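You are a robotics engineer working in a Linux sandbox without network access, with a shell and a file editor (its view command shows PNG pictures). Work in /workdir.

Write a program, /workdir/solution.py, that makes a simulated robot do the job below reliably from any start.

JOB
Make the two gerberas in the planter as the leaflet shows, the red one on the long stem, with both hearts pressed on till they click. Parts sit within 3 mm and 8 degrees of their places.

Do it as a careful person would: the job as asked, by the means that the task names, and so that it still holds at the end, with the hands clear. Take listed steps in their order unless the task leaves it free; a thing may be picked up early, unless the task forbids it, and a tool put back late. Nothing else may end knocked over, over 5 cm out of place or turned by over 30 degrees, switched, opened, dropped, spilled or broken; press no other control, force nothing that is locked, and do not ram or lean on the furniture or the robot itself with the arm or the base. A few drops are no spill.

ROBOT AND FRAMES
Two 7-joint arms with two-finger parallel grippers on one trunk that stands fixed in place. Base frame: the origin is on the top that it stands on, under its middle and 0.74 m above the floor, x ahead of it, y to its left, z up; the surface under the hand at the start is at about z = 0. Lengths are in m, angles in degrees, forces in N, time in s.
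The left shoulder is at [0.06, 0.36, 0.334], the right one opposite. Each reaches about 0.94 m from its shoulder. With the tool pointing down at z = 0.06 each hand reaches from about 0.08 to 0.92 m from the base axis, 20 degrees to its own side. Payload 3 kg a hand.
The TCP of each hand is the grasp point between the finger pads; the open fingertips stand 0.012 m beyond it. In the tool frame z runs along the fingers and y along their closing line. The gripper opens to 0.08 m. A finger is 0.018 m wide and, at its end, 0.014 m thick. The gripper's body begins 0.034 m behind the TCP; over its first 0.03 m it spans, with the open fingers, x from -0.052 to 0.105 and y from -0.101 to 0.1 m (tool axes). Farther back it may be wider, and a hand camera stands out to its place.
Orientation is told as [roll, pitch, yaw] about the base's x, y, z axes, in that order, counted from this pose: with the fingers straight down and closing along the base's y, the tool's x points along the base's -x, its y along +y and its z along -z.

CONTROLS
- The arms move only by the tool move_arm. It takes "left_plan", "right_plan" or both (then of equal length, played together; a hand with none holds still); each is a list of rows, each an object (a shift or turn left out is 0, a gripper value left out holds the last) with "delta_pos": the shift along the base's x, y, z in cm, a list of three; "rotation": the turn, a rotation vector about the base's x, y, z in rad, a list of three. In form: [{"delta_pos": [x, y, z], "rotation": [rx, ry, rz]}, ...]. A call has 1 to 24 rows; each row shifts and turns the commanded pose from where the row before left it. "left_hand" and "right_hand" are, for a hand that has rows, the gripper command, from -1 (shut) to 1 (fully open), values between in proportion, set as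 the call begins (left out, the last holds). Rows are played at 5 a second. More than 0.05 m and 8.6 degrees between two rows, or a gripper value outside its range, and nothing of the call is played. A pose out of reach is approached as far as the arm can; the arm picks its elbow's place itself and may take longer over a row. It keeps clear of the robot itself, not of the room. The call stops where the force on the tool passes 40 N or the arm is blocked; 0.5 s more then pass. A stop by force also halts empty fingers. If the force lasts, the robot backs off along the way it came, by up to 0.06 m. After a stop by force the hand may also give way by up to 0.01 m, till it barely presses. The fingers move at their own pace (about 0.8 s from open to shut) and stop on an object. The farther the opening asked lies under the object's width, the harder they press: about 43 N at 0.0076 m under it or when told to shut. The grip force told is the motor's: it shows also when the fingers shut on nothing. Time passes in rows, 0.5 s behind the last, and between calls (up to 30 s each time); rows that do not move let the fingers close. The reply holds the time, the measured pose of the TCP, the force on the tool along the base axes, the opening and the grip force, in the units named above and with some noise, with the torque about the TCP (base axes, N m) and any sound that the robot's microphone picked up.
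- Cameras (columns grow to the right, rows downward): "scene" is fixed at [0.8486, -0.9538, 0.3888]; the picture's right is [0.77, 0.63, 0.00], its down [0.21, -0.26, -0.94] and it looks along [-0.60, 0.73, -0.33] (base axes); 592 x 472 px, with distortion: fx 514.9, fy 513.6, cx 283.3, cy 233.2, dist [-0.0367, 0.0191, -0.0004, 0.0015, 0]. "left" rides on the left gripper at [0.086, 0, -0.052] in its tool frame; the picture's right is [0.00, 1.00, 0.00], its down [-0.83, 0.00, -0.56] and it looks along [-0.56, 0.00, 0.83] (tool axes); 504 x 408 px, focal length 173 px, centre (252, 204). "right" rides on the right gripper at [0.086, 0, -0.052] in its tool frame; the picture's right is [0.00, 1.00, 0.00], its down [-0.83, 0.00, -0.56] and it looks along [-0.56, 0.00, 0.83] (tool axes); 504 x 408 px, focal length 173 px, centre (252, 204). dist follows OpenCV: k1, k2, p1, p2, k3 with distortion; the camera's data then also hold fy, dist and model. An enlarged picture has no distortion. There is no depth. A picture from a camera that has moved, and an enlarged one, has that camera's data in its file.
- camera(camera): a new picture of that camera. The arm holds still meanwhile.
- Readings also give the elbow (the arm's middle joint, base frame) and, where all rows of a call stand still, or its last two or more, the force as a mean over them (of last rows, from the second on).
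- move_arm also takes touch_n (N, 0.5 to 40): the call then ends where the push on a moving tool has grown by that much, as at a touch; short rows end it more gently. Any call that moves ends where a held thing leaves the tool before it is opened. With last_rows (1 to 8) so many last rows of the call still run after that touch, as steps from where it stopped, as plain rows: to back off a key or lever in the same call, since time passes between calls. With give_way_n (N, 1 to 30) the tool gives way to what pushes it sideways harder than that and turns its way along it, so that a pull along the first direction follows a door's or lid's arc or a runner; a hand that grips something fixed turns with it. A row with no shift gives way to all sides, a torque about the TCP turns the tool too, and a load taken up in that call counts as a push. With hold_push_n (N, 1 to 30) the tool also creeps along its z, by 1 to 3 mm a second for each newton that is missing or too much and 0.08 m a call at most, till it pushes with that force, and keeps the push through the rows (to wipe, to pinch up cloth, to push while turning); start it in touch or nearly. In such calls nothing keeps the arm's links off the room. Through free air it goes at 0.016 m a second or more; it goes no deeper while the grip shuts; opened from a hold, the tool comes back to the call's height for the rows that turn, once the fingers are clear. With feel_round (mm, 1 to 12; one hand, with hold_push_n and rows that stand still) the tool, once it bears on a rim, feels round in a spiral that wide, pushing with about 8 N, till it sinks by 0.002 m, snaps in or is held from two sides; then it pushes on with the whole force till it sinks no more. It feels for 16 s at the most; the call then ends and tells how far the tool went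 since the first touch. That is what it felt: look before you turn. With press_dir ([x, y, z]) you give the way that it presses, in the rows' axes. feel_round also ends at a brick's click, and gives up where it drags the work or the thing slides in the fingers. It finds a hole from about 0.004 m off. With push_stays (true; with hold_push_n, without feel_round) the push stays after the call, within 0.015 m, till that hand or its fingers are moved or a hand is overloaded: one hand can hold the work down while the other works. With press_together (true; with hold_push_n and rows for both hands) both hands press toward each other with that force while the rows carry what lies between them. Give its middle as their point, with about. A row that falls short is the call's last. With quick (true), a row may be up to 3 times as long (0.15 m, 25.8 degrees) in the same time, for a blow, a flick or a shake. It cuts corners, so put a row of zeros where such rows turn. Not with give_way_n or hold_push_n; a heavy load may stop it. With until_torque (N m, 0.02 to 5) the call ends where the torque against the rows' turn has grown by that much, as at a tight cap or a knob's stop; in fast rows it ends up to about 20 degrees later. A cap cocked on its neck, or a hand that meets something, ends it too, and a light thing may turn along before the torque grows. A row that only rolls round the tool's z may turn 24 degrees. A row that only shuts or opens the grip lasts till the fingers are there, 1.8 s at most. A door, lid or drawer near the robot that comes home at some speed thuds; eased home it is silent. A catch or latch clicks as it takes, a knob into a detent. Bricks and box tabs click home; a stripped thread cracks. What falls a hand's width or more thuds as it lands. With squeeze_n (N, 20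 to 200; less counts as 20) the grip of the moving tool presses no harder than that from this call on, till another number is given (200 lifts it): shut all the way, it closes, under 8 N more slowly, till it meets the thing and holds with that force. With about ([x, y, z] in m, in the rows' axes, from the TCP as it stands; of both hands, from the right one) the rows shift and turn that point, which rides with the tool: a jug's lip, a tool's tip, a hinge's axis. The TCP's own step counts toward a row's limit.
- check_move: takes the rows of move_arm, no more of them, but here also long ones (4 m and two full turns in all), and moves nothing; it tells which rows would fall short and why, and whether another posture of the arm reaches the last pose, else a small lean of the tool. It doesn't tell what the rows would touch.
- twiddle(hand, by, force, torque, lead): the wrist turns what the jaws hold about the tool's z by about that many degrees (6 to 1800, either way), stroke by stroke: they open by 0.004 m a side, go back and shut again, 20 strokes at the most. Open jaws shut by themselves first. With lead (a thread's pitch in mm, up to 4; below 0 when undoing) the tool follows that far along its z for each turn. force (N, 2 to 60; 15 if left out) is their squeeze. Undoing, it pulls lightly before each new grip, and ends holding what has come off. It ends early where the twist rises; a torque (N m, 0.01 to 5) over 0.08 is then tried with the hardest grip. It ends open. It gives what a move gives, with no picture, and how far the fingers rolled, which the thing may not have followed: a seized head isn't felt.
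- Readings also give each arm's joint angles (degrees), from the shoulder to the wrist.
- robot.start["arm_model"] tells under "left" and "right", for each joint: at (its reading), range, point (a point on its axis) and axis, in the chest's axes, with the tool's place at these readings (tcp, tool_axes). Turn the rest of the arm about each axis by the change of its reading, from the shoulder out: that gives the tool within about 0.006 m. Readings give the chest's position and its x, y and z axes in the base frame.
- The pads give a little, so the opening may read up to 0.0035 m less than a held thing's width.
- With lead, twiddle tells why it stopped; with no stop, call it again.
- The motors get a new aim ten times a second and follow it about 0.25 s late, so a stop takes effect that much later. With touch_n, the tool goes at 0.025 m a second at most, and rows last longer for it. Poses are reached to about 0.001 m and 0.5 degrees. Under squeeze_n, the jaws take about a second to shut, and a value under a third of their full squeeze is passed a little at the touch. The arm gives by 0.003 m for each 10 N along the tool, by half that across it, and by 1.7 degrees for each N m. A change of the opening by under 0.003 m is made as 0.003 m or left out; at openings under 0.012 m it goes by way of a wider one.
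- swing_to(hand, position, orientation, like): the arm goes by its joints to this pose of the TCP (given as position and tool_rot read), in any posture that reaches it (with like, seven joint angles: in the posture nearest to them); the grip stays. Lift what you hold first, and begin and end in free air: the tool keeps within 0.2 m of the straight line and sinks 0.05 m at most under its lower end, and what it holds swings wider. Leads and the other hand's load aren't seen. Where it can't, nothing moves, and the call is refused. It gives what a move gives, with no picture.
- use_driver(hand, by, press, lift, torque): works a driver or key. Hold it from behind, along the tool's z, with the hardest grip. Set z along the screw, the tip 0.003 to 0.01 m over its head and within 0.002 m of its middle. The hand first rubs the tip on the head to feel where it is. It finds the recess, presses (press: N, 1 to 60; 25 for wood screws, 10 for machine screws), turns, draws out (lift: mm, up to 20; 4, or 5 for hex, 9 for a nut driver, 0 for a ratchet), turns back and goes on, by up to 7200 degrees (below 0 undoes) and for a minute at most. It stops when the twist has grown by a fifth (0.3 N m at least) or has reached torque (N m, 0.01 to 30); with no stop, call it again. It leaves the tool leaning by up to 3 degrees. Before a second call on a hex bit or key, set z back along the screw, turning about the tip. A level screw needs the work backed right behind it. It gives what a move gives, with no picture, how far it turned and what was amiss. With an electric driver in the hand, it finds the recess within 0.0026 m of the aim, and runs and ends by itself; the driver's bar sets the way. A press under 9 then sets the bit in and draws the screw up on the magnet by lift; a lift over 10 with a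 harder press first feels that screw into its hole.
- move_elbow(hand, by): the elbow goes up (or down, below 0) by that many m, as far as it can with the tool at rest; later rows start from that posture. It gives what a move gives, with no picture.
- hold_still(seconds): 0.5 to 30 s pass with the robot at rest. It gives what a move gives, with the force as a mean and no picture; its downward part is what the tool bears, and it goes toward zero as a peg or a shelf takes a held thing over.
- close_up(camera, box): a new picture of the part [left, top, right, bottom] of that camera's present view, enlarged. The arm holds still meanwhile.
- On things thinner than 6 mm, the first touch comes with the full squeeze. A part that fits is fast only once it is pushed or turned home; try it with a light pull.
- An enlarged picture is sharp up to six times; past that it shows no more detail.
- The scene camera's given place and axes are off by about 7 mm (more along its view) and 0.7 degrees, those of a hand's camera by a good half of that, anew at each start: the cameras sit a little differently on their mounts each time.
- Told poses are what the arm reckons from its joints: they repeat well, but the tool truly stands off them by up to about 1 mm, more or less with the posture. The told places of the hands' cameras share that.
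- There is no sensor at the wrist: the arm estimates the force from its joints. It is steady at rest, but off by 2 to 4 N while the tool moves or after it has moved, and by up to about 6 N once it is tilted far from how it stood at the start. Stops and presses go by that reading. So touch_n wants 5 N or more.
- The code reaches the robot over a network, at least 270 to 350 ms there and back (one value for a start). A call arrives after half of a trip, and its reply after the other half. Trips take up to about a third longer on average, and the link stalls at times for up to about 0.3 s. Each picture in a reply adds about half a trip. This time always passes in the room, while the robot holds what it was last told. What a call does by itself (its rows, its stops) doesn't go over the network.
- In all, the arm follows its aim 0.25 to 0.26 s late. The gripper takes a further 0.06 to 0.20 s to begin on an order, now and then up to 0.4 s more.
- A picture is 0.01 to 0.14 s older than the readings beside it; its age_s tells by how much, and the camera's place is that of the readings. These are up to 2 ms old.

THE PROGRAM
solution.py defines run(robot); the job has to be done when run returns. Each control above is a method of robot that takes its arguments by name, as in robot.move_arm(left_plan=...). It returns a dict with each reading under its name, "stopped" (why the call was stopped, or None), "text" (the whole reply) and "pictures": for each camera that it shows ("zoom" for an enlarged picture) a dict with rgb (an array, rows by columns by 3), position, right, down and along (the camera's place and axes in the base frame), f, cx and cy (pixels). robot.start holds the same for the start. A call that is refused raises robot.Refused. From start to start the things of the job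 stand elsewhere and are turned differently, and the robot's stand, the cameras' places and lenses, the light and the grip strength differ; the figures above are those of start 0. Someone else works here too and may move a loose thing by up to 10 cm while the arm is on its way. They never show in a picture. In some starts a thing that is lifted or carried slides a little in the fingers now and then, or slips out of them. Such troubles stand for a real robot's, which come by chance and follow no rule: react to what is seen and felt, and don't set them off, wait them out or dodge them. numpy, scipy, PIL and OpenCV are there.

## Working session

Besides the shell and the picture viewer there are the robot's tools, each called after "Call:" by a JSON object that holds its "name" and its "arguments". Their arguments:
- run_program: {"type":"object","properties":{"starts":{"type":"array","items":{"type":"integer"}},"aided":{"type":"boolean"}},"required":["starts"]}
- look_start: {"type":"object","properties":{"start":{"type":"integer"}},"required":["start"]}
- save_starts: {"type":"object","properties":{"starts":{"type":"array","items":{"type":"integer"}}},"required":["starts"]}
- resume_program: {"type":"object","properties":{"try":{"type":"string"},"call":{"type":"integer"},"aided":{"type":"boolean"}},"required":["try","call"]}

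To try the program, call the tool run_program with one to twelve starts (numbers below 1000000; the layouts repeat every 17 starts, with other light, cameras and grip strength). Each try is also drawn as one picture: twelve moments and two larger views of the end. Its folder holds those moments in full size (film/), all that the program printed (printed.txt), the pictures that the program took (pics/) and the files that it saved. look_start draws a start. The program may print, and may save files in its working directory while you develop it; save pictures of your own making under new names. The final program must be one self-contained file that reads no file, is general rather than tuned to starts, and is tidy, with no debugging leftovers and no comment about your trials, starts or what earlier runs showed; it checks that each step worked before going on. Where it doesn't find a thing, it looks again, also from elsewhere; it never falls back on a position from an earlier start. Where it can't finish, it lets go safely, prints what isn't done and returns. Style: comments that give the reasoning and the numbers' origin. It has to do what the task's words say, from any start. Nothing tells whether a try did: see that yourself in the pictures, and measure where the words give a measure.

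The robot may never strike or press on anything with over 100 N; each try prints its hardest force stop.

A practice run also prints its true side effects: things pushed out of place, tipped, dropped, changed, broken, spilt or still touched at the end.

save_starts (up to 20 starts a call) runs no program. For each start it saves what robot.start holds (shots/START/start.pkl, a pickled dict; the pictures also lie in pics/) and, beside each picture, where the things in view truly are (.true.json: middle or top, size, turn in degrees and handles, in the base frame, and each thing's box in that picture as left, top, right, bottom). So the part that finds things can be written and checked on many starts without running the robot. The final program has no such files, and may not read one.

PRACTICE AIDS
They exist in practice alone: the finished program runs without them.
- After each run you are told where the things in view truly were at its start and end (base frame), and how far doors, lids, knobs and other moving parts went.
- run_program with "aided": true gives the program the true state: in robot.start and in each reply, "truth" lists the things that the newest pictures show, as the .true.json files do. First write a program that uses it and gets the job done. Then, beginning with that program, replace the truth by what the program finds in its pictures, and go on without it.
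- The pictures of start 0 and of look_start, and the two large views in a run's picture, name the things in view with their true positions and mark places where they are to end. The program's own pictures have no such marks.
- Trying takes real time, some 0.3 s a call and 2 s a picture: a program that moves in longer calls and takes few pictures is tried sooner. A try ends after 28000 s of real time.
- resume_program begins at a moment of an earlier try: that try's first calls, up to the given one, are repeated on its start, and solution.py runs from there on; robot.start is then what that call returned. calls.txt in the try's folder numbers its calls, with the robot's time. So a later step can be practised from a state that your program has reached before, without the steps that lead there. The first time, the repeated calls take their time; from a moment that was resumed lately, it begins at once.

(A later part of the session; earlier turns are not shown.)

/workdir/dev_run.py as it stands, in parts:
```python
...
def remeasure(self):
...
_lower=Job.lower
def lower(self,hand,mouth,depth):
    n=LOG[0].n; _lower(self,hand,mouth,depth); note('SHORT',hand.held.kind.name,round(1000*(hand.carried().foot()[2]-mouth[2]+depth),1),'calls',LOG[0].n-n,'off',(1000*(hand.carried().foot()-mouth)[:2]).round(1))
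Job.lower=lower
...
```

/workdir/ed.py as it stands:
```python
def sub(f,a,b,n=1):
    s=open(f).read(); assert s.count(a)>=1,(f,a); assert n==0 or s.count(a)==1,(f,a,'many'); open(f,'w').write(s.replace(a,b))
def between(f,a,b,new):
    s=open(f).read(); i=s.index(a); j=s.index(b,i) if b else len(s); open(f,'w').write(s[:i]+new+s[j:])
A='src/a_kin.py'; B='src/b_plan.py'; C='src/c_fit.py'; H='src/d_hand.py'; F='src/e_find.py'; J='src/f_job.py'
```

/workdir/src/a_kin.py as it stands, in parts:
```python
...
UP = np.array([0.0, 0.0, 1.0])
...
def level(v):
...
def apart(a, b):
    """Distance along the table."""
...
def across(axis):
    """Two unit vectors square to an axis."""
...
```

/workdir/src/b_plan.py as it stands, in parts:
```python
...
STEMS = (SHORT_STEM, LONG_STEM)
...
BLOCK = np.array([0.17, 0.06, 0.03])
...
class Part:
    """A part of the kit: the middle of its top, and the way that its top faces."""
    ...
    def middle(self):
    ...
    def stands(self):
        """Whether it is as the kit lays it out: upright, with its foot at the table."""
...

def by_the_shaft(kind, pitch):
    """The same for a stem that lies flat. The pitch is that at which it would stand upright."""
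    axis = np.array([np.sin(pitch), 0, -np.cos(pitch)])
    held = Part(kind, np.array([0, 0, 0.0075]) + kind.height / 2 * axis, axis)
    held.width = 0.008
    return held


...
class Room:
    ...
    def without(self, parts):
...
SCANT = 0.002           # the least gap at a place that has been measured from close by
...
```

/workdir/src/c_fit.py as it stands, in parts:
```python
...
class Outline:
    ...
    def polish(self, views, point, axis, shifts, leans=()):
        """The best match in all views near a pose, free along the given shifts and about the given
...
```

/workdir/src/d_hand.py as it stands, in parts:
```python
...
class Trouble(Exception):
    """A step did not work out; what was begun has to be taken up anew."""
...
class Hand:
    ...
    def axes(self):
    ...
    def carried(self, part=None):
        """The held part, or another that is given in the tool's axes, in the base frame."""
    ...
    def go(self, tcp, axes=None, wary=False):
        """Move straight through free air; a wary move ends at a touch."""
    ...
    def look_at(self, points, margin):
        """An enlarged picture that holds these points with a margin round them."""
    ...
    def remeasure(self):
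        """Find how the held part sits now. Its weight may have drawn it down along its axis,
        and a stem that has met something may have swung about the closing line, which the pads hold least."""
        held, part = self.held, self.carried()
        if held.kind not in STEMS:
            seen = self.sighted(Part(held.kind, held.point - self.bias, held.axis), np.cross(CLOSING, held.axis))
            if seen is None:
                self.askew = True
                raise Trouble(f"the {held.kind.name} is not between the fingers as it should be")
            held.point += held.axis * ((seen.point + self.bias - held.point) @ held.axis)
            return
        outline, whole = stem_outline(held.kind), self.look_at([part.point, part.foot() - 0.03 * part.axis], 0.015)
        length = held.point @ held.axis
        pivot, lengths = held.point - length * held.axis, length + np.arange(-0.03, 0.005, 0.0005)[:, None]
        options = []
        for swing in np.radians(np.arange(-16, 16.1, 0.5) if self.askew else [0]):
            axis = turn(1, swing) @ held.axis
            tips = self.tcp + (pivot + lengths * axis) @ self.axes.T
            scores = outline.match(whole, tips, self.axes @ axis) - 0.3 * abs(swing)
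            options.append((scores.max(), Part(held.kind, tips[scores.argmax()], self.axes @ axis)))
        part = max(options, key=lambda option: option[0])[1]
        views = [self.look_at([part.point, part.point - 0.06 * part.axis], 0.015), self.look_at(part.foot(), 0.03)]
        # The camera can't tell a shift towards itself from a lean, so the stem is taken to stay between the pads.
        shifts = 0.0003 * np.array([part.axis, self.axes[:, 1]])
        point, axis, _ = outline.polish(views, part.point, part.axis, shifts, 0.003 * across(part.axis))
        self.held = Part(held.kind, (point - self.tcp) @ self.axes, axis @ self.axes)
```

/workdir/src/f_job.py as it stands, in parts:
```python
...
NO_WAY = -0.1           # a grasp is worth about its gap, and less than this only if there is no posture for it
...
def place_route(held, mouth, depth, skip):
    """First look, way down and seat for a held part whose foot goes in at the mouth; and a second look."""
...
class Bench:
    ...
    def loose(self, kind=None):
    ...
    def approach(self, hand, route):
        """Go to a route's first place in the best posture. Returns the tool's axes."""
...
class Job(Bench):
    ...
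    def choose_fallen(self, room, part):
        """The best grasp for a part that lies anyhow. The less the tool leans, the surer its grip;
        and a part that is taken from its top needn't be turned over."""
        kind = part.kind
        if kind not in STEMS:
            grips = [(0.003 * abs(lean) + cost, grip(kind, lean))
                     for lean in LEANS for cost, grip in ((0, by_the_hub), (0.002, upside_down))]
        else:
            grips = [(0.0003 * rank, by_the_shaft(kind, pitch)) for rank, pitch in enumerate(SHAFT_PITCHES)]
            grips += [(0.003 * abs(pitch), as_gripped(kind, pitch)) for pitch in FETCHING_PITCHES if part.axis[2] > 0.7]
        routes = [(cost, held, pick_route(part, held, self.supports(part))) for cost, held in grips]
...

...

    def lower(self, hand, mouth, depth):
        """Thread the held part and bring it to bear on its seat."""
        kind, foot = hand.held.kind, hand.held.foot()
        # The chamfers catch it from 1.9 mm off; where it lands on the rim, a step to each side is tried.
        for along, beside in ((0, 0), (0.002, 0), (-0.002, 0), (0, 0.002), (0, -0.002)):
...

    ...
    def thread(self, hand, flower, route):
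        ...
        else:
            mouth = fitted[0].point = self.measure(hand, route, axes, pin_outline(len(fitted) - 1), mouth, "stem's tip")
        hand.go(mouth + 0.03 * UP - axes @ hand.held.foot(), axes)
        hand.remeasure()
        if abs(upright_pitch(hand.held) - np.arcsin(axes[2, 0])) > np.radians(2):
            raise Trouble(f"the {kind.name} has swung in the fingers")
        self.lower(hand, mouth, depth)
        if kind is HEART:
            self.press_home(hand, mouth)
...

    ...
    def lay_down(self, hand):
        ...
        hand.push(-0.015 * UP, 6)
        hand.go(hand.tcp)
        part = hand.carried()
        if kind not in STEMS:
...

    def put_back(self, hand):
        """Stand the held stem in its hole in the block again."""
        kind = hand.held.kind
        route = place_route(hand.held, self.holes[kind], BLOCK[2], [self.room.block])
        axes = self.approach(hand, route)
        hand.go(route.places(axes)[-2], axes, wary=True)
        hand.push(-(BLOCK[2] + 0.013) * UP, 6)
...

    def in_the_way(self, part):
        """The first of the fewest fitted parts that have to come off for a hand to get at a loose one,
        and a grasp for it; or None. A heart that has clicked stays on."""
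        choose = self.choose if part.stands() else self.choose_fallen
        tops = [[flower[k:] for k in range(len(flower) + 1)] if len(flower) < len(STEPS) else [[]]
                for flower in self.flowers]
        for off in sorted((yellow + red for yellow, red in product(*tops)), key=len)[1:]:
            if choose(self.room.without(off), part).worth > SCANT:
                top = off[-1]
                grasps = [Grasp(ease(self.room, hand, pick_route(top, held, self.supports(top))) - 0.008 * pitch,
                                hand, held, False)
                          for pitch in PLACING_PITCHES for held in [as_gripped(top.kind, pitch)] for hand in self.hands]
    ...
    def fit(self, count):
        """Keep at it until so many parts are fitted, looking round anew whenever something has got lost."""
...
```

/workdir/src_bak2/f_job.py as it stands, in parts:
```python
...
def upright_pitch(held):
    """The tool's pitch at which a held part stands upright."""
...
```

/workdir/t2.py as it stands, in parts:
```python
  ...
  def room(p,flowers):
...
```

```bash
cd /workdir && cp -r src src_bak10 && PYTHONPATH=. python3 - <<'E'
from ed import *
between(H,'''        part = max(options, key=lambda option: option[0])[1]''',None,'''        # Against a green ground the foot barely shows, and a wrong swing may look as good at first.
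        best = []
        for _, part in sorted(options, key=lambda option: -option[0]):
            if len(best) < 4 and all(np.linalg.norm(part.axis - other.axis) > 0.03 for other in best):
                best.append(part)
        part = best[0]
        views = [self.look_at([part.point, part.point - 0.06 * part.axis], 0.015),
                 self.look_at([part.foot() for part in best], 0.03)]
        # The camera can't tell a shift towards itself from a lean, so the stem is taken to stay between the pads.
        fits = [outline.polish(views, part.point, part.axis, 0.0003 * np.array([part.axis, self.axes[:, 1]]),
                               0.003 * across(part.axis)) for part in best]
        point, axis, _ = max(fits, key=lambda fit: fit[2])
        self.held = Part(held.kind, (point - self.tcp) @ self.axes, axis @ self.axes)
''')
sub(J,'''    def lower(self, hand, mouth, depth):
        """Thread the held part and bring it to bear on its seat."""
        kind, foot = hand.held.kind, hand.held.foot()
''','''    def lower(self, hand, axes, mouth, depth):
        """Thread the held part and bring it to bear on its seat."""
        hand.go(mouth + 0.03 * UP - axes @ hand.held.foot(), axes)
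        hand.remeasure()
        kind, foot = hand.held.kind, hand.held.foot()
        if abs(upright_pitch(hand.held) - np.arcsin(axes[2, 0])) > np.radians(2):
            raise Trouble(f"the {kind.name} has swung in the fingers")
''')
sub(J,'''        hand.go(mouth + 0.03 * UP - axes @ hand.held.foot(), axes)
        hand.remeasure()
        if abs(upright_pitch(hand.held) - np.arcsin(axes[2, 0])) > np.radians(2):
            raise Trouble(f"the {kind.name} has swung in the fingers")
        self.lower(hand, mouth, depth)
''','''        self.lower(hand, axes, mouth, depth)
''')
between(J,'    def put_back(self, hand):','        hand.go(hand.tcp)\n        self.room.parts.append(Part(kind, level(hand.carried().point)','''    def put_back(self, hand):
        """Stand the held stem in its hole in the block again. A hole that has been missed is not tried twice."""
        kind, hole = hand.held.kind, self.holes.pop(hand.held.kind)
        route = place_route(hand.held, hole, BLOCK[2], [self.room.block])
        self.lower(hand, self.approach(hand, route), hole, BLOCK[2])
''')
sub(J,'''        hand.go(hand.tcp)
        self.room.parts.append(Part(kind, level(hand.carried().point) + kind.height * UP))''','''        hand.go(hand.tcp + level(hole - hand.carried().foot()))
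        self.room.parts.append(Part(kind, level(hole) + kind.height * UP))''')
sub(B,'''def by_the_shaft(kind, pitch):
    """The same for a stem that lies flat. The pitch is that at which it would stand upright."""
    axis = np.array([np.sin(pitch), 0, -np.cos(pitch)])
    held = Part(kind, np.array([0, 0, 0.0075]) + kind.height / 2 * axis, axis)''','''def by_the_shaft(kind, pitch, share):
    """The same for a stem that lies flat, taken at a share of its length from the tip.
    The pitch is that at which it would stand upright."""
    axis = np.array([np.sin(pitch), 0, -np.cos(pitch)])
    held = Part(kind, np.array([0, 0, 0.0075]) + share * kind.height * axis, axis)''')
sub(J,'''            grips = [(0.0003 * rank, by_the_shaft(kind, pitch)) for rank, pitch in enumerate(SHAFT_PITCHES)]
''','''            grips = [(0.0003 * rank + 0.01 * (share - 0.5), by_the_shaft(kind, pitch, share))
                     for rank, pitch in enumerate(SHAFT_PITCHES) for share in (0.5, 0.7, 0.9)]
''')
between(J,'    def in_the_way(self, part):','        tops = [[flower','''    def in_the_way(self, part):
        """What has to be moved for a hand to get at a loose part, and a grasp for it; or None. That is a neighbour
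        on the table, or else the first of the fewest fitted parts. A heart that has clicked stays on."""
        choose = self.choose if part.stands() else self.choose_fallen
        neighbours = [other for other in self.loose() if other is not part and other.kind not in STEMS and other.stands()]
        for other in sorted(neighbours, key=lambda other: apart(other.point, part.middle()))[:3]:
            if choose(self.room.without([other]), part).worth > SCANT:
                grasp = self.choose(self.room, other)
                if grasp.worth > NO_WAY:
                    return other, grasp
''')
E
sed -i 's/def lower(self,hand,mouth,depth):/def lower(self,hand,axes,mouth,depth):/; s/_lower(self,hand,mouth,depth)/_lower(self,hand,axes,mouth,depth)/' dev_run.py; grep -n "lower\|by_the_shaft" dev_*.py w9.py u3.py; awk 'length>120' src/*.py; cat w9.py | head -50; sed -n '/def put_back/,/def set_aside/p' src/f_job.py
```

```text
dev_inject.py:8:    if self.held and 'place' in up and who in('swing','go') and 'lower' not in up and self.carried().foot()[2]>.09:
dev_inject2.py:2:# ---- development only: let parts fall over their flower on purpose
dev_inject2.py:6:    if self.held and 'lower' in up:
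dev_inject2.py:7:        kind=self.held.kind; key=(kind,len(JOB[0].flowers[0]),len(JOB[0].flowers[1])); n=SEEN[key]=SEEN.get(key,0)+1
dev_inject3.py:4:def thread(self,hand,flower,route):
dev_inject3.py:5:    kind=hand.held.kind; key=(kind,flower)
dev_inject3.py:12:        for f in self.flowers:
dev_inject3.py:15:    return _thread(self,hand,flower,route)
dev_inject4.py:2:# ---- development only: pretend that a heart can't be reached while one flower stands
dev_inject4.py:4:def choose(self,room,part,flower=None):
dev_inject4.py:7:        BLOCKED.extend([self.loose(HEART)[0],k]); self.handy=[]; note('>>> INJECT blocked by flower',k)
dev_inject4.py:8:    g=_choose(self,room,part,flower)
dev_run.py:31:_lower=Job.lower
dev_run.py:32:def lower(self,hand,axes,mouth,depth):
dev_run.py:33:    n=LOG[0].n; _lower(self,hand,axes,mouth,depth); note('SHORT',hand.held.kind.name,round(1000*(hand.carried().foot()[2]-mouth[2]+depth),1),'calls',LOG[0].n-n,'off',(1000*(hand.carried().foot()-mouth)[:2]).round(1))
dev_run.py:34:Job.lower=lower
dev_t5.py:1:TRUTHS=[[{'name': 'stick planter', 'centre': [0.245, -0.263, 0.026], 'yaw': 68.0, 'tilt': 0, 'foot_top_z': [0.0, 0.052]}, {'name': 'long green stem', 'centre': [0.341, -0.1, 0.083], 'yaw': 53.0, 'tilt': 0, 'foot_top_z': [0.0, 0.166]}, {'name': 'green sepal ring', 'centre': [0.082, -0.2, 0.006], 'yaw': 174.0, 'tilt': 0, 'foot_top_z': [0.0, 0.011]}, {'name': 'large red petal ring', 'centre': [0.246, -0.012, 0.006], 'yaw': 173.0, 'tilt': 0, 'foot_top_z': [0.0, 0.011]}, {'name': 'small red petal ring', 'centre': [0.345, -0.389, 0.006], 'yaw': -42.0, 'tilt': 0, 'foot_top_z': [0.0, 0.011]}, {'name': 'short green stem', 'centre': [0.421, -0.161, 0.066], 'yaw': 53.0, 'tilt': 0, 'foot_top_z': [0.0, 0.131]}, {'name': 'green sepal ring', 'centre': [0.535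, -0.541, 0.006], 'yaw': 144.0, 'tilt': 0, 'foot_top_z': [0.0, 0.011]}, {'name': 'large yellow petal ring', 'centre': [0.505, -0.276, 0.006], 'yaw': 121.0, 'tilt': 0, 'foot_top_z': [0.0, 0.011]}, {'name': 'small yellow petal ring', 'centre': [0.098, 0.068, 0.006], 'yaw': 41.0, 'tilt': 0, 'foot_top_z': [0.0, 0.011]}, {'name': 'brown flower heart', 'centre': [0.249, 0.127, 0.007], 'yaw': 31.0, 'tilt': 0, 'foot_top_z': [0.0, 0.015]}, {'name': 'brown flower heart', 'centre': [0.577, -0.195, 0.007], 'yaw': -92.0, 'tilt': 0, 'foot_top_z': [0.0, 0.015]}, {'name': 'leaflet', 'centre': [0.616, -0.026, 0.133], 'yaw': -45.0, 'tilt': 0, 'foot_top_z': [0.0, 0.265]}, {'name': 'stem block', 'centre': [0.381, -0.131, 0.015], 'yaw': -37.0, 'tilt': 0, 'foot_top_z': [0.0, 0.03]}], [{'name': 'stick planter', 'centre': [0.274, -0.184, 0.026], 'yaw': 42.0, 'tilt': 0, 'foot_top_z': [0.0, 0.052]}, {'name': 'long green stem', 'centre': [0.368, -0.049, 0.083], 'yaw': 45.0, 'tilt': 0, 'foot_top_z': [0.0, 0.166]}, {'name': 'green sepal ring', 'centre': [0.059, -0.176, 0.006], 'yaw': -52.0, 'tilt': 0, 'foot_top_z': [0.0, 0.011]}, {'name': 'large red petal ring', 'centre': [0.204, -0.013, 0.006], 'yaw': -97.0, 'tilt': 0, 'foot_top_z': [0.0, 0.011]}, {'name': 'small red petal ring', 'centre': [0.525, -0.165, 0.006], 'yaw': -43.0, 'tilt': 0, 'foot_top_z': [0.0, 0.011]}, {'name': 'short green stem', 'centre': [0.438, -0.12, 0.066], 'yaw': 45.0, 'tilt': 0, 'foot_top_z': [0.0, 0.131]}, {'name': 'green sepal ring', 'centre': [0.316, -0.346, 0.006], 'yaw': 84.0, 'tilt': 0, 'foot_top_z': [0.0, 0.011]}, {'name': 'large yellow petal ring', 'centre': [0.508, -0.299, 0.006], 'yaw': 127.0, 'tilt': 0, 'foot_top_z': [0.0, 0.011]}, {'name': 'small yellow petal ring', 'centre': [0.199, 0.157, 0.006], 'yaw': -64.0, 'tilt':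 0, 'foot_top_z': [0.0, 0.011]}, {'name': 'brown flower heart', 'centre': [0.09, -0.057, 0.007], 'yaw': -49.0, 'tilt': 0, 'foot_top_z': [0.0, 0.015]}, {'name': 'brown flower heart', 'centre': [0.411, -0.374, 0.007], 'yaw': -77.0, 'tilt': 0, 'foot_top_z': [0.0, 0.015]}, {'name': 'leaflet', 'centre': [0.628, -0.032, 0.133], 'yaw': -41.0, 'tilt': 0, 'foot_top_z': [0.0, 0.265]}, {'name': 'stem block', 'centre': [0.403, -0.085, 0.015], 'yaw': -45.0, 'tilt': 0, 'foot_top_z': [0.0, 0.03]}], [{'name': 'stick planter', 'centre': [0.337, 0.206, 0.026], 'yaw': -145.0, 'tilt': 0, 'foot_top_z': [0.0, 0.052]}, {'name': 'long green stem', 'centre': [0.409, 0.134, 0.083], 'yaw': -45.0, 'tilt': 0, 'foot_top_z': [0.0, 0.166]}, {'name': 'green sepal ring', 'centre': [0.48, 0.381, 0.006], 'yaw': -70.0, 'tilt': 0, 'foot_top_z': [0.0, 0.011]}, {'name': 'large red petal ring', 'centre': [0.185, 0.287, 0.006], 'yaw': 88.0, 'tilt': 0, 'foot_top_z': [0.0, 0.011]}, {'name': 'small red petal ring', 'centre': [0.313, -0.168, 0.006], 'yaw': -173.0, 'tilt': 0, 'foot_top_z': [0.0, 0.011]}, {'name': 'short green stem', 'centre': [0.338, 0.063, 0.066], 'yaw': -45.0, 'tilt': 0, 'foot_top_z': [0.0, 0.131]}, {'name': 'green sepal ring', 'centre': [0.175, 0.116, 0.006], 'yaw': 123.0, 'tilt': 0, 'foot_top_z': [0.0, 0.011]}, {'name': 'large yellow petal ring', 'centre': [0.277, -0.021, 0.006], 'yaw': -144.0, 'tilt': 0, 'foot_top_z': [0.0, 0.011]}, {'name': 'small yellow petal ring', 'centre': [0.589, 0.248, 0.006], 'yaw': 134.0, 'tilt': 0, 'foot_top_z': [0.0, 0.011]}, {'name': 'brown flower heart', 'centre': [0.443, 0.073, 0.007], 'yaw': 144.0, 'tilt': 0, 'foot_top_z': [0.0, 0.015]}, {'name': 'brown flower heart', 'centre': [0.105, 0.062, 0.007], 'yaw': 60.0, 'tilt': 0, 'foot_top_z': [0.0, 0.015]}, {'name': 'leaflet',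 'centre': [0.582, -0.028, 0.133], 'yaw': -135.0, 'tilt': 0, 'foot_top_z': [0.0, 0.265]}, {'name': 'stem block', 'centre': [0.373, 0.099, 0.015], 'yaw': -135.0, 'tilt': 0, 'foot_top_z': [0.0, 0.03]}], [{'name': 'stick planter', 'centre': [0.22, -0.165, 0.026], 'yaw': 72.0, 'tilt': 0, 'foot_top_z': [0.0, 0.052]}, {'name': 'long green stem', 'centre': [0.338, -0.055, 0.083], 'yaw': 48.0, 'tilt': 0, 'foot_top_z': [0.0, 0.166]}, {'name': 'green sepal ring', 'centre': [0.011, -0.188, 0.006], 'yaw': 35.0, 'tilt': 0, 'foot_top_z': [0.0, 0.011]}, {'name': 'large red petal ring', 'centre': [0.31, 0.158, 0.006], 'yaw': 151.0, 'tilt': 0, 'foot_top_z': [0.0, 0.011]}, {'name': 'small red petal ring', 'centre': [0.466, -0.285, 0.006], 'yaw': 140.0, 'tilt': 0, 'foot_top_z': [0.0, 0.011]}, {'name': 'short green stem', 'centre': [0.412, -0.122, 0.066], 'yaw': 48.0, 'tilt': 0, 'foot_top_z': [0.0, 0.131]}, {'name': 'green sepal ring', 'centre': [0.456, -0.504, 0.006], 'yaw': -61.0, 'tilt': 0, 'foot_top_z': [0.0, 0.011]}, {'name': 'large yellow petal ring', 'centre': [0.541, -0.173, 0.006], 'yaw': -54.0, 'tilt': 0, 'foot_top_z': [0.0, 0.011]}, {'name': 'small yellow petal ring', 'centre': [0.077, 0.116, 0.006], 'yaw': 34.0, 'tilt': 0, 'foot_top_z': [0.0, 0.011]}, {'name': 'brown flower heart', 'centre': [0.449, -0.012, 0.007], 'yaw': 17.0, 'tilt': 0, 'foot_top_z': [0.0, 0.015]}, {'name': 'brown flower heart', 'centre': [0.385, -0.268, 0.007], 'yaw': 94.0, 'tilt': 0, 'foot_top_z': [0.0, 0.015]}, {'name': 'leaflet', 'centre': [0.606, 0.029, 0.133], 'yaw': -42.0, 'tilt': 0, 'foot_top_z': [0.0, 0.265]}, {'name': 'stem block', 'centre': [0.375, -0.089, 0.015], 'yaw': -42.0, 'tilt': 0, 'foot_top_z': [0.0, 0.03]}], [{'name': 'stick planter', 'centre': [0.273, 0.178, 0.026], 'yaw': -128.0, 'tilt':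 0, 'foot_top_z': [0.0, 0.052]}, {'name': 'long green stem', 'centre': [0.433, 0.125, 0.083], 'yaw': -46.0, 'tilt': 0, 'foot_top_z': [0.0, 0.166]}, {'name': 'green sepal ring', 'centre': [0.343, 0.392, 0.006], 'yaw': -34.0, 'tilt': 0, 'foot_top_z': [0.0, 0.011]}, {'name': 'large red petal ring', 'centre': [0.532, 0.303, 0.006], 'yaw': -162.0, 'tilt': 0, 'foot_top_z': [0.0, 0.011]}, {'name': 'small red petal ring', 'centre': [0.202, -0.219, 0.006], 'yaw': -152.0, 'tilt': 0, 'foot_top_z': [0.0, 0.011]}, {'name': 'short green stem', 'centre': [0.36, 0.056, 0.066], 'yaw': -46.0, 'tilt': 0, 'foot_top_z': [0.0, 0.131]}, {'name': 'green sepal ring', 'centre': [0.127, 0.067, 0.006], 'yaw': -36.0, 'tilt': 0, 'foot_top_z': [0.0, 0.011]}, {'name': 'large yellow petal ring', 'centre': [0.285, -0.032, 0.006], 'yaw': -46.0, 'tilt': 0, 'foot_top_z': [0.0, 0.011]}, {'name': 'small yellow petal ring', 'centre': [0.652, 0.422, 0.006], 'yaw': -52.0, 'tilt': 0, 'foot_top_z': [0.0, 0.011]}, {'name': 'brown flower heart', 'centre': [0.404, 0.257, 0.007], 'yaw': -96.0, 'tilt': 0, 'foot_top_z': [0.0, 0.015]}, {'name': 'brown flower heart', 'centre': [0.152, 0.208, 0.007], 'yaw': -57.0, 'tilt': 0, 'foot_top_z': [0.0, 0.015]}, {'name': 'leaflet', 'centre': [0.586, 0.01, 0.133], 'yaw': -131.0, 'tilt': 0, 'foot_top_z': [0.0, 0.265]}, {'name': 'stem block', 'centre': [0.397, 0.091, 0.015], 'yaw': -136.0, 'tilt': 0, 'foot_top_z': [0.0, 0.03]}], [{'name': 'stick planter', 'centre': [0.238, -0.271, 0.026], 'yaw': 91.0, 'tilt': 0, 'foot_top_z': [0.0, 0.052]}, {'name': 'long green stem', 'centre': [0.349, -0.09, 0.083], 'yaw': 23.0, 'tilt': 0, 'foot_top_z': [0.0, 0.166]}, {'name': 'green sepal ring', 'centre': [0.063, -0.226, 0.006], 'yaw': -173.0, 'tilt': 0, 'foot_top_z': [0.0, 0.011]}, {'name': 'large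 red petal ring', 'centre': [0.225, -0.024, 0.006], 'yaw': 129.0, 'tilt': 0, 'foot_top_z': [0.0, 0.011]}, {'name': 'small red petal ring', 'centre': [0.489, -0.402, 0.006], 'yaw': -55.0, 'tilt': 0, 'foot_top_z': [0.0, 0.011]}, {'name': 'short green stem', 'centre': [0.388, -0.182, 0.066], 'yaw': 23.0, 'tilt': 0, 'foot_top_z': [0.0, 0.131]}, {'name': 'green sepal ring', 'centre': [0.344, -0.386, 0.006], 'yaw': 138.0, 'tilt': 0, 'foot_top_z': [0.0, 0.011]}, {'name': 'large yellow petal ring', 'centre': [0.61, -0.256, 0.006], 'yaw': -123.0, 'tilt': 0, 'foot_top_z': [0.0, 0.011]}, {'name': 'small yellow petal ring', 'centre': [0.29, 0.22, 0.006], 'yaw': -169.0, 'tilt': 0, 'foot_top_z': [0.0, 0.011]}, {'name': 'brown flower heart', 'centre': [0.085, 0.016, 0.007], 'yaw': -164.0, 'tilt': 0, 'foot_top_z': [0.0, 0.015]}, {'name': 'brown flower heart', 'centre': [0.477, -0.206, 0.007], 'yaw': 111.0, 'tilt': 0, 'foot_top_z': [0.0, 0.015]}, {'name': 'leaflet', 'centre': [0.596, 0.008, 0.133], 'yaw': -45.0, 'tilt': 0, 'foot_top_z': [0.0, 0.265]}, {'name': 'stem block', 'centre': [0.368, -0.136, 0.015], 'yaw': -67.0, 'tilt': 0, 'foot_top_z': [0.0, 0.03]}], [{'name': 'stick planter', 'centre': [0.178, 0.099, 0.026], 'yaw': -9.0, 'tilt': 0, 'foot_top_z': [0.0, 0.052]}, {'name': 'long green stem', 'centre': [0.379, 0.311, 0.083], 'yaw': 17.0, 'tilt': 0, 'foot_top_z': [0.0, 0.166]}, {'name': 'green sepal ring', 'centre': [0.431, 0.079, 0.006], 'yaw': 108.0, 'tilt': 0, 'foot_top_z': [0.0, 0.011]}, {'name': 'large red petal ring', 'centre': [0.344, 0.482, 0.006], 'yaw': 13.0, 'tilt': 0, 'foot_top_z': [0.0, 0.011]}, {'name': 'small red petal ring', 'centre': [0.353, -0.175, 0.006], 'yaw': -68.0, 'tilt': 0, 'foot_top_z': [0.0, 0.011]}, {'name': 'short green stem', 'centre': [0.408, 0.215, 0.066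], 'yaw': 17.0, 'tilt': 0, 'foot_top_z': [0.0, 0.131]}, {'name': 'green sepal ring', 'centre': [0.245, -0.044, 0.006], 'yaw': -161.0, 'tilt': 0, 'foot_top_z': [0.0, 0.011]}, {'name': 'large yellow petal ring', 'centre': [0.405, -0.017, 0.006], 'yaw': -175.0, 'tilt': 0, 'foot_top_z': [0.0, 0.011]}, {'name': 'small yellow petal ring', 'centre': [0.272, 0.214, 0.006], 'yaw': 127.0, 'tilt': 0, 'foot_top_z': [0.0, 0.011]}, {'name': 'brown flower heart', 'centre': [0.119, 0.228, 0.007], 'yaw': -49.0, 'tilt': 0, 'foot_top_z': [0.0, 0.015]}, {'name': 'brown flower heart', 'centre': [0.199, -0.25, 0.007], 'yaw': 85.0, 'tilt': 0, 'foot_top_z': [0.0, 0.015]}, {'name': 'leaflet', 'centre': [0.664, 0.119, 0.133], 'yaw': -91.0, 'tilt': 0, 'foot_top_z': [0.0, 0.265]}, {'name': 'pen pot', 'centre': [0.69, -0.398, 0.049], 'yaw': -76.0, 'tilt': 0, 'foot_top_z': [0.0, 0.098]}, {'name': 'stem block', 'centre': [0.393, 0.263, 0.015], 'yaw': -73.0, 'tilt': 0, 'foot_top_z': [0.0, 0.03]}], [{'name': 'stick planter', 'centre': [0.264, -0.294, 0.026], 'yaw': -112.0, 'tilt': 0, 'foot_top_z': [0.0, 0.052]}, {'name': 'long green stem', 'centre': [0.337, -0.077, 0.083], 'yaw': 38.0, 'tilt': 0, 'foot_top_z': [0.0, 0.166]}, {'name': 'green sepal ring', 'centre': [0.306, 0.066, 0.006], 'yaw': 151.0, 'tilt': 0, 'foot_top_z': [0.0, 0.011]}, {'name': 'large red petal ring', 'centre': [0.24, -0.014, 0.006], 'yaw': 130.0, 'tilt': 0, 'foot_top_z': [0.0, 0.011]}, {'name': 'small red petal ring', 'centre': [0.397, -0.421, 0.006], 'yaw': 133.0, 'tilt': 0, 'foot_top_z': [0.0, 0.011]}, {'name': 'short green stem', 'centre': [0.398, -0.156, 0.066], 'yaw': 38.0, 'tilt': 0, 'foot_top_z': [0.0, 0.131]}, {'name': 'green sepal ring', 'centre': [0.442, -0.045, 0.006], 'yaw': 179.0, 'tilt': 0, 'foot_top_z': [0.0, 0.011]},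 {'name': 'large yellow petal ring', 'centre': [0.537, -0.53, 0.006], 'yaw': -95.0, 'tilt': 0, 'foot_top_z': [0.0, 0.011]}, {'name': 'small yellow petal ring', 'centre': [0.136, -0.108, 0.006], 'yaw': 18.0, 'tilt': 0, 'foot_top_z': [0.0, 0.011]}, {'name': 'brown flower heart', 'centre': [0.116, 0.115, 0.007], 'yaw': 91.0, 'tilt': 0, 'foot_top_z': [0.0, 0.015]}, {'name': 'brown flower heart', 'centre': [0.462, -0.261, 0.007], 'yaw': 121.0, 'tilt': 0, 'foot_top_z': [0.0, 0.015]}, {'name': 'leaflet', 'centre': [0.556, 0.079, 0.133], 'yaw': -48.0, 'tilt': 0, 'foot_top_z': [0.0, 0.265]}, {'name': 'stem block', 'centre': [0.368, -0.116, 0.015], 'yaw': -52.0, 'tilt': 0, 'foot_top_z': [0.0, 0.03]}], [{'name': 'stick planter', 'centre': [0.318, -0.226, 0.026], 'yaw': 45.0, 'tilt': 0, 'foot_top_z': [0.0, 0.052]}, {'name': 'long green stem', 'centre': [0.4, -0.045, 0.083], 'yaw': 50.0, 'tilt': 0, 'foot_top_z': [0.0, 0.166]}, {'name': 'green sepal ring', 'centre': [0.139, -0.195, 0.006], 'yaw': -92.0, 'tilt': 0, 'foot_top_z': [0.0, 0.011]}, {'name': 'large red petal ring', 'centre': [0.296, 0.036, 0.006], 'yaw': -151.0, 'tilt': 0, 'foot_top_z': [0.0, 0.011]}, {'name': 'small red petal ring', 'centre': [0.458, -0.387, 0.006], 'yaw': -110.0, 'tilt': 0, 'foot_top_z': [0.0, 0.011]}, {'name': 'short green stem', 'centre': [0.477, -0.109, 0.066], 'yaw': 50.0, 'tilt': 0, 'foot_top_z': [0.0, 0.131]}, {'name': 'green sepal ring', 'centre': [0.601, -0.374, 0.006], 'yaw': -179.0, 'tilt': 0, 'foot_top_z': [0.0, 0.011]}, {'name': 'large yellow petal ring', 'centre': [0.516, -0.24, 0.006], 'yaw': -161.0, 'tilt': 0, 'foot_top_z': [0.0, 0.011]}, {'name': 'small yellow petal ring', 'centre': [0.231, -0.127, 0.006], 'yaw': -33.0, 'tilt': 0, 'foot_top_z': [0.0, 0.011]}, {'name': 'brown flower heart',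 'centre': [0.095, 0.067, 0.007], 'yaw': -94.0, 'tilt': 0, 'foot_top_z': [0.0, 0.015]}, {'name': 'brown flower heart', 'centre': [0.411, -0.557, 0.007], 'yaw': 90.0, 'tilt': 0, 'foot_top_z': [0.0, 0.015]}, {'name': 'leaflet', 'centre': [0.577, 0.069, 0.133], 'yaw': -47.0, 'tilt': 0, 'foot_top_z': [0.0, 0.265]}, {'name': 'stem block', 'centre': [0.439, -0.077, 0.015], 'yaw': -40.0, 'tilt': 0, 'foot_top_z': [0.0, 0.03]}], [{'name': 'stick planter', 'centre': [0.251, -0.226, 0.026], 'yaw': -147.0, 'tilt': 0, 'foot_top_z': [0.0, 0.052]}, {'name': 'long green stem', 'centre': [0.341, -0.059, 0.083], 'yaw': 44.0, 'tilt': 0, 'foot_top_z': [0.0, 0.166]}, {'name': 'green sepal ring', 'centre': [0.1, -0.148, 0.006], 'yaw': -98.0, 'tilt': 0, 'foot_top_z': [0.0, 0.011]}, {'name': 'large red petal ring', 'centre': [0.168, -0.008, 0.006], 'yaw': -157.0, 'tilt': 0, 'foot_top_z': [0.0, 0.011]}, {'name': 'small red petal ring', 'centre': [0.557, -0.326, 0.006], 'yaw': 162.0, 'tilt': 0, 'foot_top_z': [0.0, 0.011]}, {'name': 'short green stem', 'centre': [0.411, -0.13, 0.066], 'yaw': 44.0, 'tilt': 0, 'foot_top_z': [0.0, 0.131]}, {'name': 'green sepal ring', 'centre': [0.421, -0.338, 0.006], 'yaw': -118.0, 'tilt': 0, 'foot_top_z': [0.0, 0.011]}, {'name': 'large yellow petal ring', 'centre': [0.338, -0.453, 0.006], 'yaw': 177.0, 'tilt': 0, 'foot_top_z': [0.0, 0.011]}, {'name': 'small yellow petal ring', 'centre': [0.166, 0.197, 0.006], 'yaw': -171.0, 'tilt': 0, 'foot_top_z': [0.0, 0.011]}, {'name': 'brown flower heart', 'centre': [0.258, 0.054, 0.007], 'yaw': -92.0, 'tilt': 0, 'foot_top_z': [0.0, 0.015]}, {'name': 'brown flower heart', 'centre': [0.325, -0.293, 0.007], 'yaw': 93.0, 'tilt': 0, 'foot_top_z': [0.0, 0.015]}, {'name': 'leaflet', 'centre': [0.511, 0.052, 0.133], 'yaw': -38.0, 'tilt':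 0, 'foot_top_z': [0.0, 0.265]}, {'name': 'stem block', 'centre': [0.376, -0.094, 0.015], 'yaw': -46.0, 'tilt': 0, 'foot_top_z': [0.0, 0.03]}], [{'name': 'stick planter', 'centre': [0.326, -0.204, 0.026], 'yaw': -47.0, 'tilt': 0, 'foot_top_z': [0.0, 0.052]}, {'name': 'long green stem', 'centre': [0.365, -0.058, 0.083], 'yaw': 58.0, 'tilt': 0, 'foot_top_z': [0.0, 0.166]}, {'name': 'green sepal ring', 'centre': [0.131, 0.061, 0.006], 'yaw': -116.0, 'tilt': 0, 'foot_top_z': [0.0, 0.011]}, {'name': 'large red petal ring', 'centre': [0.3, 0.072, 0.006], 'yaw': 66.0, 'tilt': 0, 'foot_top_z': [0.0, 0.011]}, {'name': 'small red petal ring', 'centre': [0.255, -0.277, 0.006], 'yaw': 146.0, 'tilt': 0, 'foot_top_z': [0.0, 0.011]}, {'name': 'short green stem', 'centre': [0.45, -0.111, 0.066], 'yaw': 58.0, 'tilt': 0, 'foot_top_z': [0.0, 0.131]}, {'name': 'green sepal ring', 'centre': [0.495, -0.502, 0.006], 'yaw': 28.0, 'tilt': 0, 'foot_top_z': [0.0, 0.011]}, {'name': 'large yellow petal ring', 'centre': [0.534, -0.184, 0.006], 'yaw': -36.0, 'tilt': 0, 'foot_top_z': [0.0, 0.011]}, {'name': 'small yellow petal ring', 'centre': [0.187, 0.168, 0.006], 'yaw': 171.0, 'tilt': 0, 'foot_top_z': [0.0, 0.011]}, {'name': 'brown flower heart', 'centre': [0.153, -0.067, 0.007], 'yaw': -14.0, 'tilt': 0, 'foot_top_z': [0.0, 0.015]}, {'name': 'brown flower heart', 'centre': [0.646, -0.406, 0.007], 'yaw': -35.0, 'tilt': 0, 'foot_top_z': [0.0, 0.015]}, {'name': 'leaflet', 'centre': [0.627, 0.021, 0.133], 'yaw': -43.0, 'tilt': 0, 'foot_top_z': [0.0, 0.265]}, {'name': 'stem block', 'centre': [0.408, -0.084, 0.015], 'yaw': -32.0, 'tilt': 0, 'foot_top_z': [0.0, 0.03]}], [{'name': 'stick planter', 'centre': [0.248, -0.26, 0.026], 'yaw': 121.0, 'tilt': 0, 'foot_top_z': [0.0, 0.052]}, {'name': 'long green stem',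 'centre': [0.34, -0.107, 0.083], 'yaw': 56.0, 'tilt': 0, 'foot_top_z': [0.0, 0.166]}, {'name': 'green sepal ring', 'centre': [0.13, -0.074, 0.006], 'yaw': -73.0, 'tilt': 0, 'foot_top_z': [0.0, 0.011]}, {'name': 'large red petal ring', 'centre': [0.19, 0.042, 0.006], 'yaw': 139.0, 'tilt': 0, 'foot_top_z': [0.0, 0.011]}, {'name': 'small red petal ring', 'centre': [0.54, -0.18, 0.006], 'yaw': 129.0, 'tilt': 0, 'foot_top_z': [0.0, 0.011]}, {'name': 'short green stem', 'centre': [0.423, -0.163, 0.066], 'yaw': 56.0, 'tilt': 0, 'foot_top_z': [0.0, 0.131]}, {'name': 'green sepal ring', 'centre': [0.564, -0.347, 0.006], 'yaw': -102.0, 'tilt': 0, 'foot_top_z': [0.0, 0.011]}, {'name': 'large yellow petal ring', 'centre': [0.589, -0.496, 0.006], 'yaw': 49.0, 'tilt': 0, 'foot_top_z': [0.0, 0.011]}, {'name': 'small yellow petal ring', 'centre': [0.056, 0.12, 0.006], 'yaw': 38.0, 'tilt': 0, 'foot_top_z': [0.0, 0.011]}, {'name': 'brown flower heart', 'centre': [0.345, 0.064, 0.007], 'yaw': 22.0, 'tilt': 0, 'foot_top_z': [0.0, 0.015]}, {'name': 'brown flower heart', 'centre': [0.5, -0.42, 0.007], 'yaw': 4.0, 'tilt': 0, 'foot_top_z': [0.0, 0.015]}, {'name': 'leaflet', 'centre': [0.602, 0.017, 0.133], 'yaw': -48.0, 'tilt': 0, 'foot_top_z': [0.0, 0.265]}, {'name': 'stem block', 'centre': [0.381, -0.135, 0.015], 'yaw': -34.0, 'tilt': 0, 'foot_top_z': [0.0, 0.03]}], [{'name': 'stick planter', 'centre': [0.257, 0.232, 0.026], 'yaw': -7.0, 'tilt': 0, 'foot_top_z': [0.0, 0.052]}, {'name': 'long green stem', 'centre': [0.475, 0.077, 0.083], 'yaw': -61.0, 'tilt': 0, 'foot_top_z': [0.0, 0.166]}, {'name': 'green sepal ring', 'centre': [0.66, 0.385, 0.006], 'yaw': -51.0, 'tilt': 0, 'foot_top_z': [0.0, 0.011]}, {'name': 'large red petal ring', 'centre': [0.432, 0.302, 0.006], 'yaw': -59.0, 'tilt': 0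, 'foot_top_z': [0.0, 0.011]}, {'name': 'small red petal ring', 'centre': [0.068, -0.095, 0.006], 'yaw': -115.0, 'tilt': 0, 'foot_top_z': [0.0, 0.011]}, {'name': 'short green stem', 'centre': [0.388, 0.028, 0.066], 'yaw': -61.0, 'tilt': 0, 'foot_top_z': [0.0, 0.131]}, {'name': 'green sepal ring', 'centre': [0.084, 0.144, 0.006], 'yaw': -155.0, 'tilt': 0, 'foot_top_z': [0.0, 0.011]}, {'name': 'large yellow petal ring', 'centre': [0.273, -0.023, 0.006], 'yaw': -122.0, 'tilt': 0, 'foot_top_z': [0.0, 0.011]}, {'name': 'small yellow petal ring', 'centre': [0.571, 0.267, 0.006], 'yaw': -120.0, 'tilt': 0, 'foot_top_z': [0.0, 0.011]}, {'name': 'brown flower heart', 'centre': [0.493, 0.187, 0.007], 'yaw': -145.0, 'tilt': 0, 'foot_top_z': [0.0, 0.015]}, {'name': 'brown flower heart', 'centre': [0.139, 0.083, 0.007], 'yaw': -12.0, 'tilt': 0, 'foot_top_z': [0.0, 0.015]}, {'name': 'leaflet', 'centre': [0.597, -0.041, 0.133], 'yaw': -133.0, 'tilt': 0, 'foot_top_z': [0.0, 0.265]}, {'name': 'stem block', 'centre': [0.432, 0.053, 0.015], 'yaw': -151.0, 'tilt': 0, 'foot_top_z': [0.0, 0.03]}], [{'name': 'stick planter', 'centre': [0.316, -0.239, 0.026], 'yaw': 93.0, 'tilt': 0, 'foot_top_z': [0.0, 0.052]}, {'name': 'long green stem', 'centre': [0.382, -0.064, 0.083], 'yaw': 45.0, 'tilt': 0, 'foot_top_z': [0.0, 0.166]}, {'name': 'green sepal ring', 'centre': [0.154, 0.183, 0.006], 'yaw': -92.0, 'tilt': 0, 'foot_top_z': [0.0, 0.011]}, {'name': 'large red petal ring', 'centre': [0.214, 0.014, 0.006], 'yaw': -130.0, 'tilt': 0, 'foot_top_z': [0.0, 0.011]}, {'name': 'small red petal ring', 'centre': [0.659, -0.292, 0.006], 'yaw': -69.0, 'tilt': 0, 'foot_top_z': [0.0, 0.011]}, {'name': 'short green stem', 'centre': [0.454, -0.134, 0.066], 'yaw': 45.0, 'tilt': 0, 'foot_top_z': [0.0, 0.131]}, {'name':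 'green sepal ring', 'centre': [0.556, -0.428, 0.006], 'yaw': 85.0, 'tilt': 0, 'foot_top_z': [0.0, 0.011]}, {'name': 'large yellow petal ring', 'centre': [0.562, -0.207, 0.006], 'yaw': 43.0, 'tilt': 0, 'foot_top_z': [0.0, 0.011]}, {'name': 'small yellow petal ring', 'centre': [0.106, -0.188, 0.006], 'yaw': 68.0, 'tilt': 0, 'foot_top_z': [0.0, 0.011]}, {'name': 'brown flower heart', 'centre': [0.074, -0.073, 0.007], 'yaw': 117.0, 'tilt': 0, 'foot_top_z': [0.0, 0.015]}, {'name': 'brown flower heart', 'centre': [0.423, -0.416, 0.007], 'yaw': 99.0, 'tilt': 0, 'foot_top_z': [0.0, 0.015]}, {'name': 'leaflet', 'centre': [0.61, 0.043, 0.133], 'yaw': -46.0, 'tilt': 0, 'foot_top_z': [0.0, 0.265]}, {'name': 'stem block', 'centre': [0.418, -0.099, 0.015], 'yaw': -45.0, 'tilt': 0, 'foot_top_z': [0.0, 0.03]}], [{'name': 'stick planter', 'centre': [0.245, -0.203, 0.026], 'yaw': 37.0, 'tilt': 0, 'foot_top_z': [0.0, 0.052]}, {'name': 'long green stem', 'centre': [0.391, -0.02, 0.083], 'yaw': 29.0, 'tilt': 0, 'foot_top_z': [0.0, 0.166]}, {'name': 'green sepal ring', 'centre': [0.171, -0.039, 0.006], 'yaw': -104.0, 'tilt': 0, 'foot_top_z': [0.0, 0.011]}, {'name': 'large red petal ring', 'centre': [0.307, 0.05, 0.006], 'yaw': 143.0, 'tilt': 0, 'foot_top_z': [0.0, 0.011]}, {'name': 'small red petal ring', 'centre': [0.706, -0.363, 0.006], 'yaw': 23.0, 'tilt': 0, 'foot_top_z': [0.0, 0.011]}, {'name': 'short green stem', 'centre': [0.439, -0.108, 0.066], 'yaw': 29.0, 'tilt': 0, 'foot_top_z': [0.0, 0.131]}, {'name': 'green sepal ring', 'centre': [0.386, -0.402, 0.006], 'yaw': 109.0, 'tilt': 0, 'foot_top_z': [0.0, 0.011]}, {'name': 'large yellow petal ring', 'centre': [0.541, -0.319, 0.006], 'yaw': 16.0, 'tilt': 0, 'foot_top_z': [0.0, 0.011]}, {'name': 'small yellow petal ring', 'centre': [0.297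, 0.208, 0.006], 'yaw': 47.0, 'tilt': 0, 'foot_top_z': [0.0, 0.011]}, {'name': 'brown flower heart', 'centre': [0.169, 0.103, 0.007], 'yaw': 119.0, 'tilt': 0, 'foot_top_z': [0.0, 0.015]}, {'name': 'brown flower heart', 'centre': [0.552, -0.443, 0.007], 'yaw': -90.0, 'tilt': 0, 'foot_top_z': [0.0, 0.015]}, {'name': 'leaflet', 'centre': [0.568, 0.06, 0.133], 'yaw': -41.0, 'tilt': 0, 'foot_top_z': [0.0, 0.265]}, {'name': 'stem block', 'centre': [0.415, -0.064, 0.015], 'yaw': -61.0, 'tilt': 0, 'foot_top_z': [0.0, 0.03]}], [{'name': 'stick planter', 'centre': [0.237, -0.229, 0.026], 'yaw': 56.0, 'tilt': 0, 'foot_top_z': [0.0, 0.052]}, {'name': 'long green stem', 'centre': [0.382, -0.03, 0.083], 'yaw': 22.0, 'tilt': 0, 'foot_top_z': [0.0, 0.166]}, {'name': 'green sepal ring', 'centre': [0.104, -0.133, 0.006], 'yaw': -164.0, 'tilt': 0, 'foot_top_z': [0.0, 0.011]}, {'name': 'large red petal ring', 'centre': [0.228, 0.045, 0.006], 'yaw': -57.0, 'tilt': 0, 'foot_top_z': [0.0, 0.011]}, {'name': 'small red petal ring', 'centre': [0.411, -0.342, 0.006], 'yaw': -141.0, 'tilt': 0, 'foot_top_z': [0.0, 0.011]}, {'name': 'short green stem', 'centre': [0.419, -0.123, 0.066], 'yaw': 22.0, 'tilt': 0, 'foot_top_z': [0.0, 0.131]}, {'name': 'green sepal ring', 'centre': [0.408, -0.481, 0.006], 'yaw': 47.0, 'tilt': 0, 'foot_top_z': [0.0, 0.011]}, {'name': 'large yellow petal ring', 'centre': [0.564, -0.205, 0.006], 'yaw': -101.0, 'tilt': 0, 'foot_top_z': [0.0, 0.011]}, {'name': 'small yellow petal ring', 'centre': [0.093, 0.103, 0.006], 'yaw': -38.0, 'tilt': 0, 'foot_top_z': [0.0, 0.011]}, {'name': 'brown flower heart', 'centre': [0.156, -0.009, 0.007], 'yaw': -106.0, 'tilt': 0, 'foot_top_z': [0.0, 0.015]}, {'name': 'brown flower heart', 'centre': [0.536, -0.528, 0.007], 'yaw': 20.0, 'tilt': 0,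 'foot_top_z': [0.0, 0.015]}, {'name': 'leaflet', 'centre': [0.598, 0.021, 0.133], 'yaw': -44.0, 'tilt': 0, 'foot_top_z': [0.0, 0.265]}, {'name': 'pen pot', 'centre': [0.981, -0.288, 0.049], 'yaw': -31.0, 'tilt': 0, 'foot_top_z': [0.0, 0.098]}, {'name': 'stem block', 'centre': [0.4, -0.077, 0.015], 'yaw': -68.0, 'tilt': 0, 'foot_top_z': [0.0, 0.03]}], [{'name': 'stick planter', 'centre': [0.281, 0.282, 0.026], 'yaw': 141.0, 'tilt': 0, 'foot_top_z': [0.0, 0.052]}, {'name': 'long green stem', 'centre': [0.398, 0.118, 0.083], 'yaw': -45.0, 'tilt': 0, 'foot_top_z': [0.0, 0.166]}, {'name': 'green sepal ring', 'centre': [0.166, 0.209, 0.006], 'yaw': 74.0, 'tilt': 0, 'foot_top_z': [0.0, 0.011]}, {'name': 'large red petal ring', 'centre': [0.38, 0.356, 0.006], 'yaw': 54.0, 'tilt': 0, 'foot_top_z': [0.0, 0.011]}, {'name': 'small red petal ring', 'centre': [0.201, -0.199, 0.006], 'yaw': -91.0, 'tilt': 0, 'foot_top_z': [0.0, 0.011]}, {'name': 'short green stem', 'centre': [0.327, 0.047, 0.066], 'yaw': -45.0, 'tilt': 0, 'foot_top_z': [0.0, 0.131]}, {'name': 'green sepal ring', 'centre': [0.06, 0.149, 0.006], 'yaw': -134.0, 'tilt': 0, 'foot_top_z': [0.0, 0.011]}, {'name': 'large yellow petal ring', 'centre': [0.17, 0.037, 0.006], 'yaw': 44.0, 'tilt': 0, 'foot_top_z': [0.0, 0.011]}, {'name': 'small yellow petal ring', 'centre': [0.54, 0.311, 0.006], 'yaw': 87.0, 'tilt': 0, 'foot_top_z': [0.0, 0.011]}, {'name': 'brown flower heart', 'centre': [0.447, 0.251, 0.007], 'yaw': -11.0, 'tilt': 0, 'foot_top_z': [0.0, 0.015]}, {'name': 'brown flower heart', 'centre': [0.09, -0.064, 0.007], 'yaw': 136.0, 'tilt': 0, 'foot_top_z': [0.0, 0.015]}, {'name': 'leaflet', 'centre': [0.59, 0.002, 0.133], 'yaw': -141.0, 'tilt': 0, 'foot_top_z': [0.0, 0.265]}, {'name': 'stem block', 'centre': [0.362, 0.083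, 0.015], 'yaw': -135.0, 'tilt': 0, 'foot_top_z': [0.0, 0.03]}]]
dev_truth.py:3:NAMES={'short green stem':SHORT_STEM,'long green stem':LONG_STEM,'green sepal ring':SEPAL,'large yellow petal ring':LARGE_YELLOW,'large red petal ring':LARGE_RED,'small yellow petal ring':SMALL_YELLOW,'small red petal ring':SMALL_RED,'brown flower heart':HEART}
w9.py:9:            j.room.parts.remove(part); mouth,depth,_=j.destination(kind,f,j.room); q=Part(kind,mouth+(kind.height-depth)*UP); j.flowers[f].append(q); j.room.parts.append(q)
u3.py:26:            mouth,depth,_=j.destination(kind,f,j.room); q=Part(kind,mouth+(kind.height-depth)*UP); j.flowers[f].append(q); j.room.parts.append(q)
        neighbours = [other for other in self.loose() if other is not part and other.kind not in STEMS and other.stands()]
from mock import *
for n in map(int,sys.argv[1:]):
    j=Job(Mock(n)); room_from_truth(j,truth(n)); out=[]
    for k,step in enumerate(STEPS):
        for f,kind in enumerate(step):
            part,g=max([(p,j.choose(j.room,p,f)) for p in j.loose(kind)],key=lambda o:o[1].worth+.1*o[1].direct)
            pl=max(ease(j.room,h,place_route(as_gripped(kind,p),*j.destination(kind,f,j.room))) for h in j.hands for p in (0,.25,.5))
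            out.append('%s%s%.0f/%.0f'%(g.hand.name[0],'' if g.direct else '*',1000*g.worth,1000*pl))
            j.room.parts.remove(part); mouth,depth,_=j.destination(kind,f,j.room); q=Part(kind,mouth+(kind.height-depth)*UP); j.flowers[f].append(q); j.room.parts.append(q)
    print(n,' '.join(out),flush=True)
    def put_back(self, hand):
        """Stand the held stem in its hole in the block again. A hole that has been missed is not tried twice."""
        kind, hole = hand.held.kind, self.holes.pop(hand.held.kind)
        route = place_route(hand.held, hole, BLOCK[2], [self.room.block])
        self.lower(hand, self.approach(hand, route), hole, BLOCK[2])
        hand.go(hand.tcp + level(hole - hand.carried().foot()))
        self.room.parts.append(Part(kind, level(hole) + kind.height * UP))
        hand.let_go(route.scene["opening"])
        hand.rise(0.09)

    def set_aside(self, hand):
```

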